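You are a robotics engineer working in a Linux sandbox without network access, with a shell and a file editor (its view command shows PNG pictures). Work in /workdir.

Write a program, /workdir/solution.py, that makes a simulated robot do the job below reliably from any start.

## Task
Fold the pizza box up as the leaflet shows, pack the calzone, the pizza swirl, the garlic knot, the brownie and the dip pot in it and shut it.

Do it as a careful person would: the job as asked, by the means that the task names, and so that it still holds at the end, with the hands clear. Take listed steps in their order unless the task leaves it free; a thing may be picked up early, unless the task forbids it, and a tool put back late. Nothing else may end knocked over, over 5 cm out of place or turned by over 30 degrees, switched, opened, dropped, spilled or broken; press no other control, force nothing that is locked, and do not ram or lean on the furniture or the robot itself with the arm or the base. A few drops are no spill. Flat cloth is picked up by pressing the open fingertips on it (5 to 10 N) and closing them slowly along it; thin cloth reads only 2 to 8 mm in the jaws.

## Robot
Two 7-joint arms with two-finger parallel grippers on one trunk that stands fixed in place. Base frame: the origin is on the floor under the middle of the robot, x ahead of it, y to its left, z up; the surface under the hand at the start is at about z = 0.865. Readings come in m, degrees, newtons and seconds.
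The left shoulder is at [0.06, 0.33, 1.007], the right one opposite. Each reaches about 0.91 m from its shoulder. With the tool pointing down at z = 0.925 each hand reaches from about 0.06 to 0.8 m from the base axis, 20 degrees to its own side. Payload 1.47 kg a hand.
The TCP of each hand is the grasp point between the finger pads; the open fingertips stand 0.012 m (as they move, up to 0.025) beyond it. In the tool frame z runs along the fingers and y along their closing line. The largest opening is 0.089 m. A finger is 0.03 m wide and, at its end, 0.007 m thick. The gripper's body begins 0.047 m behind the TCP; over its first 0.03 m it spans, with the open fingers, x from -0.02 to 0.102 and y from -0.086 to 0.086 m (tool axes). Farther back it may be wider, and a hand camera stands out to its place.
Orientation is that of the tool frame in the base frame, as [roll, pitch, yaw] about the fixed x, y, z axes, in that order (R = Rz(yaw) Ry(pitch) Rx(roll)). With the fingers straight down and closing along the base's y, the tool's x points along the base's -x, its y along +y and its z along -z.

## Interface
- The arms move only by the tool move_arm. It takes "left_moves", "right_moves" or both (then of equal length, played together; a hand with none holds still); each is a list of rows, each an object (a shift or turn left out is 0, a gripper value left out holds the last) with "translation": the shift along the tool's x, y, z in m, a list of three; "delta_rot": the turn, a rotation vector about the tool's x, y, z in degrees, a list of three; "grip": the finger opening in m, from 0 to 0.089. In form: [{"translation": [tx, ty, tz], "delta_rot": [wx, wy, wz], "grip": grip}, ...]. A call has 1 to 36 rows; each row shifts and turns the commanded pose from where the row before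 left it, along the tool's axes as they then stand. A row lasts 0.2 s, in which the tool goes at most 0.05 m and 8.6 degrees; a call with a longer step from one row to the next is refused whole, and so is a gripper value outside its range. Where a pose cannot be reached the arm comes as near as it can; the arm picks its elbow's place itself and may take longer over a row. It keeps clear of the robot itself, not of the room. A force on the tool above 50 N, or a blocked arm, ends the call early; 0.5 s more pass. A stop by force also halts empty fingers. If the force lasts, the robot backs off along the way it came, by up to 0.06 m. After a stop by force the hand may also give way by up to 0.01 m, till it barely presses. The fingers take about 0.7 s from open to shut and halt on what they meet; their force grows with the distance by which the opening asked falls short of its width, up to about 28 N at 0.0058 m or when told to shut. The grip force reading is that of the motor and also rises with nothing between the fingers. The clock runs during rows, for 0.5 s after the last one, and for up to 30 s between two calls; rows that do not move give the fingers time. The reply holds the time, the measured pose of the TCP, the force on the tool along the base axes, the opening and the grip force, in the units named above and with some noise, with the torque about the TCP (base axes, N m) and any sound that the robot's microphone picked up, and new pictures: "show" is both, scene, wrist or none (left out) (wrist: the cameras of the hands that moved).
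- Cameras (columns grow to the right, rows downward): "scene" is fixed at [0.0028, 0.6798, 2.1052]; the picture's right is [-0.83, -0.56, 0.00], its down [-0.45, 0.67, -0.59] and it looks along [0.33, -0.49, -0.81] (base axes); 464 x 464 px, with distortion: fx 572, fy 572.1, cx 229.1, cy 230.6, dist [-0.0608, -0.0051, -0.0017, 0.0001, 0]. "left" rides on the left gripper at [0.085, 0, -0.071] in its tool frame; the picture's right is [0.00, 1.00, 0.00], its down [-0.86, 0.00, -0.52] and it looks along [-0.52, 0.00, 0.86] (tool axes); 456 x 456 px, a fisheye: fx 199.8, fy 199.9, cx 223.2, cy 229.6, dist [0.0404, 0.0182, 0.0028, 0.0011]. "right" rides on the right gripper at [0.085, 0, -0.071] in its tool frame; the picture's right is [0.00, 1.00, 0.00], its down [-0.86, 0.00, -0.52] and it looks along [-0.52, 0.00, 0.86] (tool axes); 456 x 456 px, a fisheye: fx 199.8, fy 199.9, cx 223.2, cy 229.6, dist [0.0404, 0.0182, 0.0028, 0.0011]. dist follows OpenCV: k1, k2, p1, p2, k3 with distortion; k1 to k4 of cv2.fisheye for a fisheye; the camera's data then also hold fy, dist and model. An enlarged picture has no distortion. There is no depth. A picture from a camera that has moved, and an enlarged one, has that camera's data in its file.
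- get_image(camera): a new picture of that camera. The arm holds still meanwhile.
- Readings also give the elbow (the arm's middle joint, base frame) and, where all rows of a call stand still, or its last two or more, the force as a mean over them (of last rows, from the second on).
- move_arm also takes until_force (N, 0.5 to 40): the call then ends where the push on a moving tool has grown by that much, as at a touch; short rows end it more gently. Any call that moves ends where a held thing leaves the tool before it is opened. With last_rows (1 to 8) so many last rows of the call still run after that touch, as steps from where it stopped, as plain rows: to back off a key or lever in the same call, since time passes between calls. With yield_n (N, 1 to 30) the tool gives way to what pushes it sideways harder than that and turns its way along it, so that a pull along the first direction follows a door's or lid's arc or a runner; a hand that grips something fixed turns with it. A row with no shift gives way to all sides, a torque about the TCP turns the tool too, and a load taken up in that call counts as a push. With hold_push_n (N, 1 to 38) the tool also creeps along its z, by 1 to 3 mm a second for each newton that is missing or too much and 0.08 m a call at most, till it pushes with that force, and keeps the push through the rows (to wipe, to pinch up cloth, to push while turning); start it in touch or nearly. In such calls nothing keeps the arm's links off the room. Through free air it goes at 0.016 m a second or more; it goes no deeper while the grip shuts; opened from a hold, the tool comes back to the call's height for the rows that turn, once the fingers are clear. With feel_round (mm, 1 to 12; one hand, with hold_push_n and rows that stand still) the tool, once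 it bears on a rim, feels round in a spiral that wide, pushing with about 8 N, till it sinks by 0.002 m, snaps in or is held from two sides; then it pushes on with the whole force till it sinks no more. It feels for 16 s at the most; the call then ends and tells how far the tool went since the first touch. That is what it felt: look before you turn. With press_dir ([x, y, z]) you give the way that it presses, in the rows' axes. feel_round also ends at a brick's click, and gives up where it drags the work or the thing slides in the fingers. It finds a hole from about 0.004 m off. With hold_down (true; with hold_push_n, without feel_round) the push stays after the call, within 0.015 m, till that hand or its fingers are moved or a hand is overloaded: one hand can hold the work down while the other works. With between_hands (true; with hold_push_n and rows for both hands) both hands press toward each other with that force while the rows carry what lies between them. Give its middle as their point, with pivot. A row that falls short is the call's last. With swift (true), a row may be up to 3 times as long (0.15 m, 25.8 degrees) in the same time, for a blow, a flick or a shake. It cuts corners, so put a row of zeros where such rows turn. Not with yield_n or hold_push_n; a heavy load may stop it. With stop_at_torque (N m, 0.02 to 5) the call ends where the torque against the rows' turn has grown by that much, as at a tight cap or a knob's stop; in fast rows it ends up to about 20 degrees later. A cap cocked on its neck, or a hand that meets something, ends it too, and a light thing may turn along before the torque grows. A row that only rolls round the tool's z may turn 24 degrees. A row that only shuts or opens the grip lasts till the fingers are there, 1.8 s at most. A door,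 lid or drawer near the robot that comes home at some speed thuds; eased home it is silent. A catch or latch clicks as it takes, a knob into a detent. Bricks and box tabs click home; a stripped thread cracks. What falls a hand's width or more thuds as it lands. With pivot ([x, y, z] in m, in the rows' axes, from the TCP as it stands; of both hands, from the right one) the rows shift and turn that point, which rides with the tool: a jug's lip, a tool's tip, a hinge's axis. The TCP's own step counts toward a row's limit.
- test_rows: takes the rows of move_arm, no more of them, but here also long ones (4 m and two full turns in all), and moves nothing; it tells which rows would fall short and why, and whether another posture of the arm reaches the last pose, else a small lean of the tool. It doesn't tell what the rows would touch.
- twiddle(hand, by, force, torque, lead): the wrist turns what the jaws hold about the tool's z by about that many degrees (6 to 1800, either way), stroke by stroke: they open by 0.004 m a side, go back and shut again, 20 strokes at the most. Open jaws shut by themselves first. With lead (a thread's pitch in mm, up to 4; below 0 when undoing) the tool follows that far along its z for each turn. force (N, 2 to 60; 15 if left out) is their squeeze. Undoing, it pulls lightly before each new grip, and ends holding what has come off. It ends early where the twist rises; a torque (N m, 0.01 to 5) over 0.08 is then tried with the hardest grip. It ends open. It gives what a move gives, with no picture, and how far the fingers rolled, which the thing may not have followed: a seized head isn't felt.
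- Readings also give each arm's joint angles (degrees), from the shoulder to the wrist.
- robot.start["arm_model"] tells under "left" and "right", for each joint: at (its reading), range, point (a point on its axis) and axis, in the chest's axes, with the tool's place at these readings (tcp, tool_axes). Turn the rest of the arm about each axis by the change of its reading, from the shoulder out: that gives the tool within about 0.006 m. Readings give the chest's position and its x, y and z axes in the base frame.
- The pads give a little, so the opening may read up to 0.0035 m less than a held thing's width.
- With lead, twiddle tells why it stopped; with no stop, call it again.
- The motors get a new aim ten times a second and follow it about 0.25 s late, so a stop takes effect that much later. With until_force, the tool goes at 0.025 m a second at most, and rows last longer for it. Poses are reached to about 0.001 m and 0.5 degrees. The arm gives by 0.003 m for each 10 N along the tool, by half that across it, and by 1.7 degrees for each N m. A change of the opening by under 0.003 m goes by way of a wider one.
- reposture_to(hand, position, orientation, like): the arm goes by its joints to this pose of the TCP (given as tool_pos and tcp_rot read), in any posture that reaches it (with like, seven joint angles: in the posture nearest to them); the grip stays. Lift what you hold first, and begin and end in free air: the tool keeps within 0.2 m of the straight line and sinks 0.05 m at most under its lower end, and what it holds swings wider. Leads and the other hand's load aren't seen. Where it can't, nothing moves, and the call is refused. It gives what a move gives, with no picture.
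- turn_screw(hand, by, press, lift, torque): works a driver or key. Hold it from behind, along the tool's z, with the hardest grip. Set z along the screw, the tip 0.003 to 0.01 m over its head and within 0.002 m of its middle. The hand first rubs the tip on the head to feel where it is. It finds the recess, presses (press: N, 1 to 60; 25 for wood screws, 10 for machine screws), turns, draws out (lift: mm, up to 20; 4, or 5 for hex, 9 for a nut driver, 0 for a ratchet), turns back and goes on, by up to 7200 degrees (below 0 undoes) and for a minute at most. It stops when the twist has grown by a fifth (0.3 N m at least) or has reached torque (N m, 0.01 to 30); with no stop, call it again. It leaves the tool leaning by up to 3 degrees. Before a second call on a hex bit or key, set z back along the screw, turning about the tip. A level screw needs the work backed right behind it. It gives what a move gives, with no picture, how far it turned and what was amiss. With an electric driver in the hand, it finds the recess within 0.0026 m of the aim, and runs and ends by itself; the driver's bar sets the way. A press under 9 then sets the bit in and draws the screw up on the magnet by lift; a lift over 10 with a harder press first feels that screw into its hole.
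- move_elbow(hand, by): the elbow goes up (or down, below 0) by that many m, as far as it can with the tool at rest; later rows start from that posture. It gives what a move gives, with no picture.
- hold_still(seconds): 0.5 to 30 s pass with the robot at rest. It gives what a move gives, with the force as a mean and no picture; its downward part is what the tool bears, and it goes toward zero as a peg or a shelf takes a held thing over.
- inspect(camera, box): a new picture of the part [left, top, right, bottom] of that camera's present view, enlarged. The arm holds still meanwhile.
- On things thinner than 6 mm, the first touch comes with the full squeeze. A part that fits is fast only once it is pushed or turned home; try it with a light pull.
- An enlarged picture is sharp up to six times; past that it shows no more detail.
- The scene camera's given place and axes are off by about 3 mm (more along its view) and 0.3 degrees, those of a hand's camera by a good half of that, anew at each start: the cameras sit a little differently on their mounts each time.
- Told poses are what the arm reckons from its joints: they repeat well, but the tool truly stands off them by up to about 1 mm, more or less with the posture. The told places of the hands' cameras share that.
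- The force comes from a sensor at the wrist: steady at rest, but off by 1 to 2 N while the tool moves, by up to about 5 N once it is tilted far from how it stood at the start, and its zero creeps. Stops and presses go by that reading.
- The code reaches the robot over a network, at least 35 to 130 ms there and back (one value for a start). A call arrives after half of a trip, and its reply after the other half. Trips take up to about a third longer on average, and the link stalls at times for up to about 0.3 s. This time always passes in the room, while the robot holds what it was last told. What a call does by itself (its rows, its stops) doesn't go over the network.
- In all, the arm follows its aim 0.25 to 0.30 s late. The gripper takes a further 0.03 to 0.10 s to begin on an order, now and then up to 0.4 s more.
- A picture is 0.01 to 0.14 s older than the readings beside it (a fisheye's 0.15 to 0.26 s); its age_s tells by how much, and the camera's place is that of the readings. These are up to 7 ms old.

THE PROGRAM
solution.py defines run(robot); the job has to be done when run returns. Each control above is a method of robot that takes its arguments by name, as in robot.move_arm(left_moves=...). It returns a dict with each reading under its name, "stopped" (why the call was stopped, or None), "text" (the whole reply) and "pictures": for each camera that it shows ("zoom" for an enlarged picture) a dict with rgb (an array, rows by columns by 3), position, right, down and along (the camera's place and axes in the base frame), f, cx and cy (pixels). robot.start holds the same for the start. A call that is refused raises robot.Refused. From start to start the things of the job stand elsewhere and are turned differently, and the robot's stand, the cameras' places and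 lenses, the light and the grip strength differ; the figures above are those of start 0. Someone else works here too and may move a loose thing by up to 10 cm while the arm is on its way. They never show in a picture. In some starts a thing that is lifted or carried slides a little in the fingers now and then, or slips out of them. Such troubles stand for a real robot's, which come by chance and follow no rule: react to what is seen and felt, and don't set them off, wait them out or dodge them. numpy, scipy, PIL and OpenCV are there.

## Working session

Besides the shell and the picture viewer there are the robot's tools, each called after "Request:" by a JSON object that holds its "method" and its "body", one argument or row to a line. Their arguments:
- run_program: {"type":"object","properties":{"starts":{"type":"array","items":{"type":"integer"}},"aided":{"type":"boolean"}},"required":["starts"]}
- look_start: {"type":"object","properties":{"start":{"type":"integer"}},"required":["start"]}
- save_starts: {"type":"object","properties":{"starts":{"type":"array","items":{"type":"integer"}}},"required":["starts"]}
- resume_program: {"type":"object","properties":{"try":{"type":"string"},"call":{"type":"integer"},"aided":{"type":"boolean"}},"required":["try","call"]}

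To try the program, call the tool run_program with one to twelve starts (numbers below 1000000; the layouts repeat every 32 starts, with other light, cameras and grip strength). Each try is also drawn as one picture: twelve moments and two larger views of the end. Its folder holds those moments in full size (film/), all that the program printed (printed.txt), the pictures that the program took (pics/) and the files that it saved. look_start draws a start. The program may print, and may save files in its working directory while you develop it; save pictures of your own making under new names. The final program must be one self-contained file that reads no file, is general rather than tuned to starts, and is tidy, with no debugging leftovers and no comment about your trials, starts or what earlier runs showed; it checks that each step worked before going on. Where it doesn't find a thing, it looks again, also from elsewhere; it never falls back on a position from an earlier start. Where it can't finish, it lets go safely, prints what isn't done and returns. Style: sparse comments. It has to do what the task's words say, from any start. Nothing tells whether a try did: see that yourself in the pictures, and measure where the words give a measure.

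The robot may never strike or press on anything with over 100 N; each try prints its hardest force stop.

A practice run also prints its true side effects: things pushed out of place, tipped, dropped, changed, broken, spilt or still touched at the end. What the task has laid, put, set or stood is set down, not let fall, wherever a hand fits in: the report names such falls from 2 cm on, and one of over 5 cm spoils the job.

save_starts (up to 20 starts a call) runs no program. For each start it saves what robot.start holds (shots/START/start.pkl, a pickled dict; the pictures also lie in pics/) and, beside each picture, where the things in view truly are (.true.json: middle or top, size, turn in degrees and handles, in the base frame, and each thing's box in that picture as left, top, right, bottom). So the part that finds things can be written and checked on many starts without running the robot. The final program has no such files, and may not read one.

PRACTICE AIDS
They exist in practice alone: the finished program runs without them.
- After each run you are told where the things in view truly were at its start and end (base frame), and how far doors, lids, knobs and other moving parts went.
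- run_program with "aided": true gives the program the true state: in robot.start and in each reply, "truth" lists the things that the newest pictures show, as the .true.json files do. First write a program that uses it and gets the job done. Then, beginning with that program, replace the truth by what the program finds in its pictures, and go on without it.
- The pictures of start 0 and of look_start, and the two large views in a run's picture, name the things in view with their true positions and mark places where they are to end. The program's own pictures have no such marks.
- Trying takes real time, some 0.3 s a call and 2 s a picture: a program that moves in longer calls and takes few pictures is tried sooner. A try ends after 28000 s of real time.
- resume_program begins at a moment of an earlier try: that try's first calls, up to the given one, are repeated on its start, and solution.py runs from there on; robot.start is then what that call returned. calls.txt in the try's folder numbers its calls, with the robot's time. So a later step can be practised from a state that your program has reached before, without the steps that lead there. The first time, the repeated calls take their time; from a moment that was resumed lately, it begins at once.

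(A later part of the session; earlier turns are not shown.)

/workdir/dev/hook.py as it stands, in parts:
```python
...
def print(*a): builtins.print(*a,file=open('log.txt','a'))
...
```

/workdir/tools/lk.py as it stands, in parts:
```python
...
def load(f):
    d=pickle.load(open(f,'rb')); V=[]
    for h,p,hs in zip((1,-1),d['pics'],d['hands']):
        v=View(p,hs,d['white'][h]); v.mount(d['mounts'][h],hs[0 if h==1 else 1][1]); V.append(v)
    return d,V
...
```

```bash
cd /workdir && ./st 043_start5 12 200 150 | sed -E 's/a\((179|180|181),-?[01],-?[01]\)/ /; s/F\(-?[01],-?[01],-?[01]\)/ /g; s/ fl[0-9]+//; s/ box\(-?[0-3],-?[0-3],-?[01]\)//'
```

```text
== 12 pack the calzone
#132 t383 R(-9,-236,199)a(-180,0,0) g60f0.1 cal(-121,363,23)
#133 t386 L(-173,343,184)  g80f0.0 cal(-121,363,23)
SPY 134 dip0.82(0,-1) gar0.79(-1,0) piz0.69(0,0) cal0.64(-1,3) bro0.61(2,1)
#135 t388 L(-205,360,104)a(185,0,0) g71f0.1 cal(-121,363,23)
SPY 136 dip0.83(0,0) gar0.70(-1,0) bro0.61(1,5) cal0.60(-1,4) piz0.55(-2,6)
#137 t390 L(-122,368,72)a(185,0,0) g71f0.0 cal(-121,363,23)
SPY 138 cal0.56(3,4) dip0.39(1,-3)
AIM (array([-122.8,  367. ,    4.2]), (np.float64(184.5), 0, 0))
#139 t392 L(-122,367,36)a(185,0,0) g54f0.0 cal(-121,363,23)
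#140 t394 L(-122,367,12)a(185,0,0) g54f0.2 cal(-121,363,23) !! touch 
#141 t397 L(-123,367,15)a(184,0,0) g35f4.8 cal(-122,366,24)t1
#142 t398 L(-123,367,25)a(184,0,0) g35f4.3 cal(-122,367,33)t1
#143 t402 L(-44,134,52)a(270,0,0) g35f4.4 cal(-44,134,61)t1
GLANCE 6 [ 1.5 -1.1 -0.8] 0.65
#145 t404 L(2,0,65)a(270,0,0) g35f5.0 cal(3,0,74)t1
#146 t405 L(4,0,41)a(270,0,0) g35f5.0 cal(5,0,50)t1
#147 t407 L(4,0,14)a(270,0,0) g35f4.2 cal(5,0,23)t1
#148 t410 L(4,1,81)a(270,0,0) g48f0.0 cal(7,0,14)
#149 t413 L(-70,0,125)  g80f0.1 cal(7,0,14)
GLANCE 6 [ 0.4 -0.8  0.2] 0.62
SPY 151 cal0.50(-2,1)
== 13 pack the pizza swirl
#152 t416 L(-166,216,106)  g78f0.1 piz(-78,210,21)
SPY 153 dip0.83(1,-2) piz0.74(1,0) gar0.67(0,-1) bro0.67(1,-2)
#154 t418 L(-77,210,72)  g78f0.1 piz(-78,210,21)
SPY 155 piz0.68(3,-1) dip0.61(5,-2) gar0.46(-1,0)
AIM (array([-76.8, 209.9,   9.1]), (np.int64(180), 0, 0))
#156 t419 L(-77,210,42)  g61f0.2 piz(-78,210,21)
#157 t421 L(-77,209,14)  g61f0.1 piz(-78,210,21)
#158 t424 L(-77,209,13)  g42f3.3 piz(-78,209,22)
#159 t426 L(-77,210,23)  g42f3.0 piz(-78,210,32)
#160 t427 L(-37,135,45)  g42f3.2 piz(-38,134,54)
GLANCE 6 [ 3.  -0.4 -2.1] 0.56
#162 t430 L(55,-36,59)  g42f2.8 piz(55,-36,67)
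#163 t431 L(55,-36,35)  g42f2.1 piz(55,-36,43)
#164 t433 L(56,-37,7)  g42f2.8 piz(55,-37,16)
#165 t436 L(55,-36,75)  g55f0.1 piz(55,-37,12)
#166 t437 L(-70,0,126)  g80f0.1 piz(55,-37,12)
GLANCE 6 [ 0.8 -1.1  0. ] 0.59
SPY 168 piz0.62(0,1) cal0.49(-2,1)
== 14 pack the garlic knot
#169 t440 L(-218,221,105)  g73f0.1 gar(-131,220,23)
SPY 170 dip0.83(0,-2) bro0.69(2,-2) gar0.69(1,0)
#171 t442 L(-130,221,72)  g73f0.1 gar(-131,220,23)
SPY 172 dip0.64(2,-2) gar0.55(1,0) bro0.40(21,-30)
AIM (array([-130.1,  220.8,   12.7]), (np.int64(180), 0, 0))
#173 t443 L(-130,221,45)  g56f0.0 gar(-131,220,23)
#174 t445 L(-130,221,17)  g56f0.0 gar(-131,220,23)
#175 t449 L(-130,220,17)  g37f3.7 gar(-131,220,23)
#176 t450 L(-130,220,27)  g37f3.8 gar(-131,220,33)
#177 t452 L(-102,135,46)  g37f3.8 gar(-103,134,52)
GLANCE 6 [ 1.9 -1.1 -0.5] 0.61
#179 t454 L(-45,-36,59)  g37f3.4 gar(-45,-37,65)
#180 t456 L(-45,-36,34)  g37f3.2 gar(-45,-36,41)
#181 t458 L(-45,-36,8)  g37f4.0 gar(-45,-37,14) !! touch 
#182 t460 L(-45,-36,74)  g50f0.2 gar(-45,-37,14)
#183 t462 L(-71,-1,124)  g80f0.1 gar(-45,-37,14)
GLANCE 6 [ 1.1 -0.8  0. ] 0.60
SPY 185 piz0.63(0,1) gar0.56(1,1) cal0.52(-2,1)
== 15 pack the brownie
#186 t466 L(-225,249,105)a(188,0,0) g72f0.2 bro(-161,289,22)
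SPY 187 dip0.84(-1,-2) bro0.69(3,-2)
#188 t468 L(-158,287,72)a(186,0,0) g72f0.2 bro(-161,289,22)
SPY 189 bro0.67(1,-1) dip0.43(4,-1)
AIM (array([-158.2,  287. ,   13.8]), (np.float64(186.0), 0, 0))
#190 t469 L(-159,287,46)a(186,0,0) g56f0.0 bro(-161,289,22)
#191 t471 L(-159,287,17)a(186,0,0) g56f0.2 bro(-161,289,22)
#192 t475 L(-158,287,18)a(186,0,0) g36f2.0 bro(-160,286,22) !! stopped in row 10 (left hand): the held thing left the tool
#193 t476 L(-158,287,18)a(186,0,0) g36f1.0 bro(-160,286,22)
#194 t478 L(-158,287,18)a(186,0,0)F(0,-1,2)g32f3.9 bro(-160,287,22)
#195 t479 L(-159,288,27)a(186,0,0) g32f4.0 bro(-161,287,31)
#196 t481 L(-91,135,44)  g32f4.5 bro(-92,135,49)
GLANCE 6 [ 2.6 -0.8  0. ] 0.64
#198 t483 L(-46,36,59)  g32f3.9 bro(-47,36,63)
#199 t484 L(-46,36,33)  g32f4.0 bro(-47,36,37)
#200 t487 L(-46,36,9)  g32f4.2 bro(-47,36,13) !! touch 
#201 t489 L(-45,35,74)  g49f0.0 bro(-47,36,13)
#202 t491 L(-70,0,124)  g80f0.1 bro(-47,36,13)
GLANCE 6 [ 1.1 -1.1  0. ] 0.61
SPY 204 bro0.66(1,-2) piz0.61(0,1) gar0.53(1,1) cal0.47(-2,0)
== 16 pack the dip pot
#205 t495 L(-160,288,106)  g77f0.1 dip(-79,290,23)
SPY 206 dip0.83(1,-1)
#207 t497 L(-78,289,73)  g77f0.1 dip(-79,290,23)
SPY 208 dip0.82(1,-1)
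AIM (array([-77.9, 289. ,  12. ]), (np.int64(180), 0, 0))
#209 t498 L(-78,289,45)  g60f0.0 dip(-79,290,23)
#210 t500 L(-78,289,17)  g60f0.1 dip(-79,290,23)
#211 t503 L(-78,288,17)  g46f8.6 dip(-79,288,24)
#212 t504 L(-78,288,27)  g46f9.2 dip(-79,288,34)
#213 t507 L(3,135,46)  g46f8.7 dip(3,135,53)
GLANCE 6 [ 0.8 -0.4  0.1] 0.60
#215 t509 L(55,36,61)  g46f8.7 dip(55,35,67)
#216 t510 L(55,36,35)  g46f8.5 dip(54,36,42)
#217 t512 L(55,36,8)  g46f8.7 dip(54,35,14)
#218 t515 L(55,36,74)  g54f0.0 dip(54,35,14)
#219 t517 L(-69,0,125)  g80f0.0 dip(54,35,14)
GLANCE 6 [ 1.1 -0.4  0. ] 0.57
SPY 221 dip0.79(0,-2) bro0.71(1,-2) piz0.63(-1,1) gar0.53(0,1) cal0.46(-2,0)
== 17 shut the lid
#222 t522 L(-87,62,80)a(90,0,25) g22 R(229,-27,197)a(-180,-7,-12) g0
#223 t524 L(-87,40,33)a(90,0,25)F(-1,0,2)g10
#224 t531 R(105,-31,190)a(-180,0,-12) g0 lid8
#225 t535 L(-88,40,33)a(90,0,25)F(-2,0,4)g10 R(105,-30,191)a(-180,0,-12) g0 lid8
#226 t536 R(175,-30,172)a(-180,0,-12) g0 lid4
#227 t542 L(-106,-1,28)a(0,-25,0) g70 lid4
#228 t547 R(71,-29,89)a(-180,-2,-13)F(10,-1,26)g0 RB99 bw91 lid42
#229 t552 L(-94,19,53)a(0,-11,20)F(-9,2,-1)g0 RB99 bw91 lid40
#230 t555 R(28,-30,54)a(-180,0,-12) g0 bw82 lid26 box(-80,12,-12)
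#231 t557 L(-145,19,117)a(0,-10,20) g0 bw82 lid26 box(-81,12,-12)
#232 t559 R(29,-30,49)a(-180,0,-12) g0 bw81 lid28 box(-81,12,-12)
#233 t565 L(-145,19,118)a(0,-10,20) g0 R(29,-30,49)a(-180,0,-12) g0 bw81 lid28 box(-81,12,-12)
#234 t568 R(36,-31,112)a(-180,0,-12) g0 bw73 lid28 Lw78 box(-81,12,-12)
#235 t576 L(7,106,200)a(248,-1,5) g0 R(21,-116,199)a(-270,0,-4) g0 bw42 lid19 Lw78 box(-81,12,-12)
#236 t577 L(21,114,200)a(270,0,4) g0 R(21,-116,199)a(-270,0,-4) g0 bw42 lid19 Lw78 box(-81,12,-12)
LOOK 238 [391.4 -85.3 -12.2] m0.54 err [ 7.4 -1.3 -0.2] bw78/42 lid102/19
END {'calzone': ('(7,1,14)', 0), 'pizza swirl': ('(56,-35,12)', 0), 'garlic knot': ('(-44,-37,14)', 0), 'brownie': ('(-47,37,13)', 0), 'dip pot': ('(5
```

```bash
cd /workdir && F(){ sed -E 's/a\((179|180|181),-?[01],-?[01]\)/ /; s/F\(-?[01],-?[01],-?[01]\)/ /g; s/ fl[0-9]+//; s/ box\(-?[0-3],-?[0-3],-?[01]\)//'; }; ./st 043_start30 15 40 150 | F; grep -h "^AIM\|^SPY" runs/043_start30/log.txt | head -14 | cut -c1-120;  grep -h "Lw1[0-9][0-9]\|Rw1[0-9][0-9]\|^LOOK.*w[0-9]" runs/043_start{30,5}/log.txt | cut -c1-140 | grep -v "^#.*L(.*R(" ; cat dev/f1.py | head -50
```

```text
== 15 pack the brownie
#187 t471 R(-9,-236,201)a(-181,0,0) g60f0.2 bro(-8,347,22)
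#188 t473 L(-88,374,105)a(159,0,0) g72f0.1 bro(-8,347,22)
SPY 189 bro0.64(1,-2) dip0.41(-5,1)
#190 t474 L(-8,345,71)a(164,0,0) g72f0.1 bro(-8,347,22)
SPY 191 bro0.60(3,-2) dip0.43(-1,0)
AIM (array([ -6.8, 345. ,   9.5]), (np.float64(163.91666666666666), 0, 0))
#192 t476 L(-8,345,41)a(164,0,0) g55f0.2 bro(-8,347,22)
#193 t478 L(-8,345,13)a(164,0,0) g55f0.0 bro(-8,347,22)
#194 t481 L(-7,345,13)a(164,0,0) g36f3.8 bro(-8,347,22)
#195 t482 L(-8,345,23)a(164,0,0) g36f3.8 bro(-9,346,32)
#196 t485 L(-33,135,44)  g36f3.5 bro(-33,136,54)
GLANCE 6 [ 5.2  1.5 -0.2] 0.66
#198 t487 L(-39,91,59)  g36f3.4 box(-7,0,1) bro(-39,92,68) !! left hand out of reach, approached as far as the arm can: row 4 (row 4: 
a pose was out of reach
#199 t488 L(-38,92,60)  g52f0.0 box(-7,0,1) bro(-38,97,21)t90
#200 t489 L(-37,93,68)  g52f0.0 box(-7,0,1) bro(-38,97,21)t90 !! left hand out of reach, approached as far as the arm can: row 1 (row 
EXC her exception occurred:

Traceback (most recent call last):
  File "solution.py", line 1200, in devrun
    try: return devrun0(*a,**k)
                ~~~~~~~^^^^^^^^
  File "solution.py", line 1218, in devrun0
    if not job.attempt(logged,tries) and not spy.item: return job
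           ~~~~~~~~~~~^^^^^^^^^^^^^^
  File "solution.py", line 1096, in attempt
    self.let_go()
    ~~~~~~~~~~~^^
  File "solution.py", line 1087, in let_go
    arms.insist(hand, [arms.rise(hand, 150)])
    ~~~~~~~~~~~^^^^^^^^^^^^^^^^^^^^^^^^^^^^^^
  File "solution.py", line 604, in insist
    if not self.go(hand, *way):
           ~~~~~~~^^^^^^^^^^^^
  File "solution.py", line 598, in go
    return self.move({hand: way}, **options)
           ~~~~~~~~~^^^^^^^^^^^^^^^^^^^^^^^^
  File "solution.py", line 594, in move
    raise Failed(stopped or 'a pose was out of reach')
SPY 134 dip0.83(-1,-1) gar0.72(1,0) cal0.72(-1,0) piz0.67(0,1) bro0.55(3,-4)
SPY 136 dip0.80(0,1) gar0.65(0,1) cal0.60(0,3) bro0.50(4,2) piz0.37(0,5)
SPY 138 dip0.82(1,2) cal0.60(5,2)
AIM (array([ 55.2, 406.1,   4.3]), (np.float64(163.91666666666666), 0, 0))
SPY 151 cal0.67(-2,1)
SPY 154 dip0.82(-1,0) piz0.65(0,1) gar0.61(0,0) bro0.41(0,-1)
SPY 156 piz0.67(2,0) gar0.57(2,0) dip0.49(1,-1)
AIM (array([ 41.6, 244.4,   8.1]), (np.int64(-180), 0, 0))
SPY 169 cal0.62(-1,1) piz0.57(0,2)
SPY 171 gar0.69(1,1) bro0.39(-1,-7)
SPY 173 gar0.67(1,1) bro0.40(1,-3)
AIM (array([-34.8, 275.1,  11.7]), (np.int64(-165), 0, 0))
SPY 186 cal0.62(-1,1) piz0.59(0,2) gar0.57(1,2)
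SPY 189 bro0.64(1,-2) dip0.41(-5,1)
#92 t253 R(216,-68,20)a(-270,-6,0)F(1,0,3)g0 Rw149 box(-2,0,0) d146(54)
LOOK 98 [ 463.  -174.2    0.3] m0.70 err [ 0.  -1.2  0.3] Rw92/89
#104 t291 L(216,69,18)a(271,-14,6)F(1,2,5)g0 Lw146 box(2,4,-2) d148(55)
LOOK 110 [ 459.1 -167.2   -1.7] m0.67 err [ 0.1 -1.2  0.3] Lw88/87
LOOK 131 [ 533.4 -177.2   -0.4] m0.67 err [ 1.4 -1.2 -0.4] bw30/30 lid-0/-1 fl51/50
#92 t256 R(217,-63,24)a(-270,-7,-1)F(1,3,6)g0 Rw148 box(1,-1,1) d137(55)
LOOK 98 [395.3 -97.6   0.8] m0.64 err [-0.7  0.4 -0.2] Rw88/88
#104 t293 L(215,68,20)a(271,-6,0)F(0,1,3)g0 Lw146 box(3,3,-2) d138(55)
LOOK 110 [392.7 -94.1  -0.6] m0.63 err [-0.3 -0.1  0.4] Lw88/86
LOOK 131 [465.2 -96.3   0. ] m0.59 err [-0.8  1.7  0. ] bw28/29 lid0/-1 fl52/50
LOOK 238 [391.4 -85.3 -12.2] m0.54 err [ 7.4 -1.3 -0.2] bw78/42 lid102/19
FOOD={'calzone':41,'pizza swirl':48,'garlic knot':43,'brownie':42,'dip pot':47}
def run(robot):
    spy=Spy(robot); job=spy.job=Job(spy); a=job.arms
    job.view(LEFT,robot.start['pictures']['left'])
    a.frame=vec(0,0,0); T=spy.T
    c=np.mean([T[n]['centre'][:2] for n in FOOD],0)*1000
    pics=[]
    def shot():
        r=spy.get_image(camera='left'); pics.append((r['pictures']['left'],[(*a.tool(h),a.gap(h)) for h in ARM],dict(spy.T)))
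        pickle.dump(pics,open('food.pkl','wb'))
    a.go(RIGHT,At((330,-300,220),(-180,0,0),88))
    a.go(LEFT,At((c[0]-40,c[1],190),(180,0,0),88)); shot()
    a.go(LEFT,At((c[0]-40,c[1],110),(180,0,0),88)); shot()
    depth=1+int(c[0])%3
    for n,w in FOOD.items():
        t=T[n]; p=vec(*t['centre'][:2])*1000; yaw=(t['yaw']+45)%90-45+180
        a.go(LEFT,At((*p,75),(yaw,0,0),w+18)); shot()
        a.go(LEFT,At((*p,16),(yaw,0,0),w+18,rows=4))
        o=[]
        for g in np.arange(w+4,w-7,-1.):
            a.now=robot.move_arm(left_moves=[{'grip':g/1000}]); f=a.read(LEFT,'finger_force')
            o.append(f"{g-w:.0f}:{a.gap(LEFT)-w:.1f}/{f:.1f}/t{a.now['time_s']:.1f}")
            if f>2.5*depth: break
        print(n,depth,*o,extra(a.now))
        aim=a.aims[LEFT]._replace(gap=None)
        a.go(LEFT,aim._replace(tcp=aim.tcp+40*Z,rows=3)); shot()
        print('  up',a.gap(LEFT)-w,a.read(LEFT,'finger_force'),a.read(LEFT,'force'),T[n]['centre'],T[n]['tilt'])
        a.go(LEFT,aim._replace(rows=4)); a.go(LEFT,aim._replace(gap=w+14,rows=3),aim._replace(tcp=aim.tcp+60*Z,gap=w+14))
```

```bash
cd /workdir && grep -h "^ *bro\|brownie" runs/041_start{0,4,7,10,13,18}/printed.txt | cut -c1-260 | head -24
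```

```text
brownie 3 4:4.4/0.1/t78.5 3:3.6/0.0/t79.9 2:2.1/0.1/t81.3 1:0.8/0.1/t82.6 0:0.0/1.3/t84.0 -1:0.0/0.7/t84.8 -2:-2.9/1.0/t85.6 -3:-2.9/1.0/t86.5 -4:-3.2/1.7/t87.8 -5:-4.4/2.1/t89.3 -6:-5.5/2.6/t90.7 stopped in row 1 (left hand): the held thing left the tool; the
brownie 3 4:4.0/0.1/t83.6 3:3.1/0.1/t85.0 2:1.6/0.0/t86.3 1:1.6/0.0/t87.2 0:0.0/0.1/t88.5 -1:-0.9/0.5/t89.8 -2:-1.5/1.2/t91.1 -3:-2.8/1.0/t92.3 -4:-3.3/1.7/t93.8 -5:-4.4/2.4/t95.6 -6:-5.3/1.7/t97.2 stopped in row 1 (left hand): the held thing left the tool; th
brownie 3 4:3.6/0.0/t87.0 3:3.6/0.0/t87.8 2:1.7/0.1/t89.2 1:1.7/0.0/t90.1 0:-0.2/0.7/t91.5 -1:-0.2/1.2/t92.4 -2:-2.9/0.6/t93.5 -3:-2.9/1.3/t94.4 -4:3.6/2.3/t96.1 -5:-3.9/2.1/t97.5 -6:-6.0/1.9/t98.4 
brownie 1 4:3.4/0.1/t78.5 3:3.4/0.1/t79.4 2:1.5/0.0/t80.8 1:1.5/0.0/t81.6 0:-0.1/0.0/t83.0 -1:-0.7/1.0/t84.5 -2:-2.0/0.5/t85.7 -3:-4.2/12.0/t87.3 
brownie 1 4:3.5/0.1/t81.8 3:3.5/0.1/t82.6 2:1.6/0.1/t83.9 1:1.6/0.2/t84.8 0:0.0/0.3/t86.1 -1:0.0/0.3/t86.9 -2:-2.8/1.0/t87.7 -3:-2.4/1.3/t88.5 -4:-2.8/2.8/t90.2 stopped in row 1 (left hand): the held thing left the tool; the commanded pose is now the measured 
brownie 2 4:4.3/0.0/t79.0 3:3.2/0.0/t80.4 2:2.5/0.0/t81.9 1:1.2/0.0/t83.3 0:-0.4/0.9/t84.7 -1:-0.4/0.5/t85.5 -2:-2.7/1.4/t86.5 -3:-2.7/1.4/t87.4 -4:-4.0/2.2/t89.0 -5:-4.0/1.8/t89.8 -6:-5.6/2.8/t90.8 
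```

```bash
cd /workdir && grep "^#198\|^#200" runs/043_start30/log.txt | cut -c90-400; python3 - <<'E'
import pickle
d=pickle.load(open('/workdir/runs/043_start30/joints.pkl','rb'))
for r in d[-5:]: print(r['time_s'],r['left_tool_pos'],r['left_joint angles'],r['left_elbow'])
print(pickle.load(open('/workdir/shots/0/start.pkl','rb'))['arm_model']['left']['range'])
E
ls runs/043_start30/film | tail -2
```

```text
ut of reach, approached as far as the arm can: row 4 (row 4: joint 1 at its end (1 is at the shoulder); short by 0.006 m and 0.0 degrees)
d out of reach, approached as far as the arm can: row 1 (row 1: joint 1 at its end (1 is at the shoulder); short by 0.037 m and 0.0 degrees)
482.4 [0.5279, 0.168, 0.9122] [133.3, -22.8, -108.0, 115.4, -25.0, 59.7, 20.9] [0.1849, 0.3889, 1.2712]
484.8 [0.5013, -0.0417, 0.9336] [172.3, -38.9, -115.9, 91.4, -36.0, 73.2, 62.1] [0.2659, 0.3099, 1.2211]
486.6 [0.5012, -0.0842, 0.9481] [175.5, -60.9, -94.2, 78.9, -60.3, 91.7, 73.2] [0.3211, 0.2981, 1.1458]
488.2 [0.5017, -0.0837, 0.9478] [175.5, -60.8, -94.3, 78.9, -60.3, 91.7, 73.2] [0.3211, 0.2981, 1.1458]
489.1 [0.5024, -0.0824, 0.9549] [175.5, -60.3, -94.0, 78.2, -59.8, 92.4, 72.8] [0.32, 0.298, 1.1491]
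[[-175.0, 175.0], [-116.0, 118.0], [-175.0, 175.0], [-3.0, 181.0], [-175.0, 175.0], [-95.0, 178.0], [-175.0, 175.0]]
10_404s.png
11_489s.png
```

```bash
cd /workdir && python3 - <<'E'
import pickle,glob,numpy as np,cv2
D=sorted(glob.glob('runs/043*'))+['runs/042_start31','runs/042_start23']
im=np.full((len(D)*170,1400,3),255,np.uint8); C=[(255,0,0),(0,160,0),(0,0,255),(0,0,0),(200,0,200),(0,180,180)]
for k,d in enumerate(D):
    J=pickle.load(open(d+'/joints.pkl','rb'))
    for c,h in enumerate(('left','right')):
        q=np.array([r[h+'_joint angles'] for r in J]); t=np.array([r['time_s'] for r in J])
        for v in (-175,0,175): cv2.line(im,(c*700,int(k*170+85-v*.45)),(c*700+690,int(k*170+85-v*.45)),(200,200,200))
        for j in (0,1,2,4): cv2.polylines(im,[np.c_[c*700+t*1.18,k*170+85-q[:,j]*.45].astype(np.int32)],False,C[j],1)
        cv2.putText(im,d[5:]+' '+h,(c*700+5,k*170+20),0,.45,(0,0,0))
cv2.imwrite('view/j.png',im[...,::-1])
for i in range(0,32,4):
    s=pickle.load(open(f'shots/{i}/start.pkl','rb')); print(i,s['left_joint angles'],s['right_joint angles'])
E
```

```text
0 [64.8, -42.7, -35.4, 123.1, -23.2, 93.6, -144.3] [36.7, -7.2, 3.7, 98.1, 0.4, 89.3, -139.7]
4 [51.1, -26.9, -15.9, 106.6, -7.2, 99.4, -144.3] [52.9, -17.7, -14.7, 106.0, -4.4, 91.0, -141.2]
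8 [66.2, -37.9, -35.2, 116.4, -20.8, 95.6, -145.1] [36.5, -3.5, 4.4, 84.8, 0.2, 98.7, -139.1]
12 [44.5, -11.6, -5.7, 101.0, -1.1, 90.6, -140.9] [66.9, -39.3, -24.4, 108.8, -15.9, 107.3, -137.2]
16 [36.3, -13.1, 1.2, 108.9, 0.2, 84.2, -142.6] [70.0, -30.5, -26.7, 100.7, -13.8, 106.6, -137.4]
20 [75.3, -32.7, -30.6, 109.3, -15.9, 99.2, -133.8] [58.3, -20.0, -19.3, 103.6, -6.6, 95.4, -140.5]
24 [106.9, -59.0, -54.4, 105.3, -48.0, 110.1, -129.8] [35.1, -10.1, 3.4, 99.8, 0.5, 90.3, -141.5]
28 [38.1, -11.1, -0.7, 96.2, -0.2, 94.9, -142.7] [68.7, -34.0, -27.3, 116.0, -15.0, 94.7, -135.9]
```

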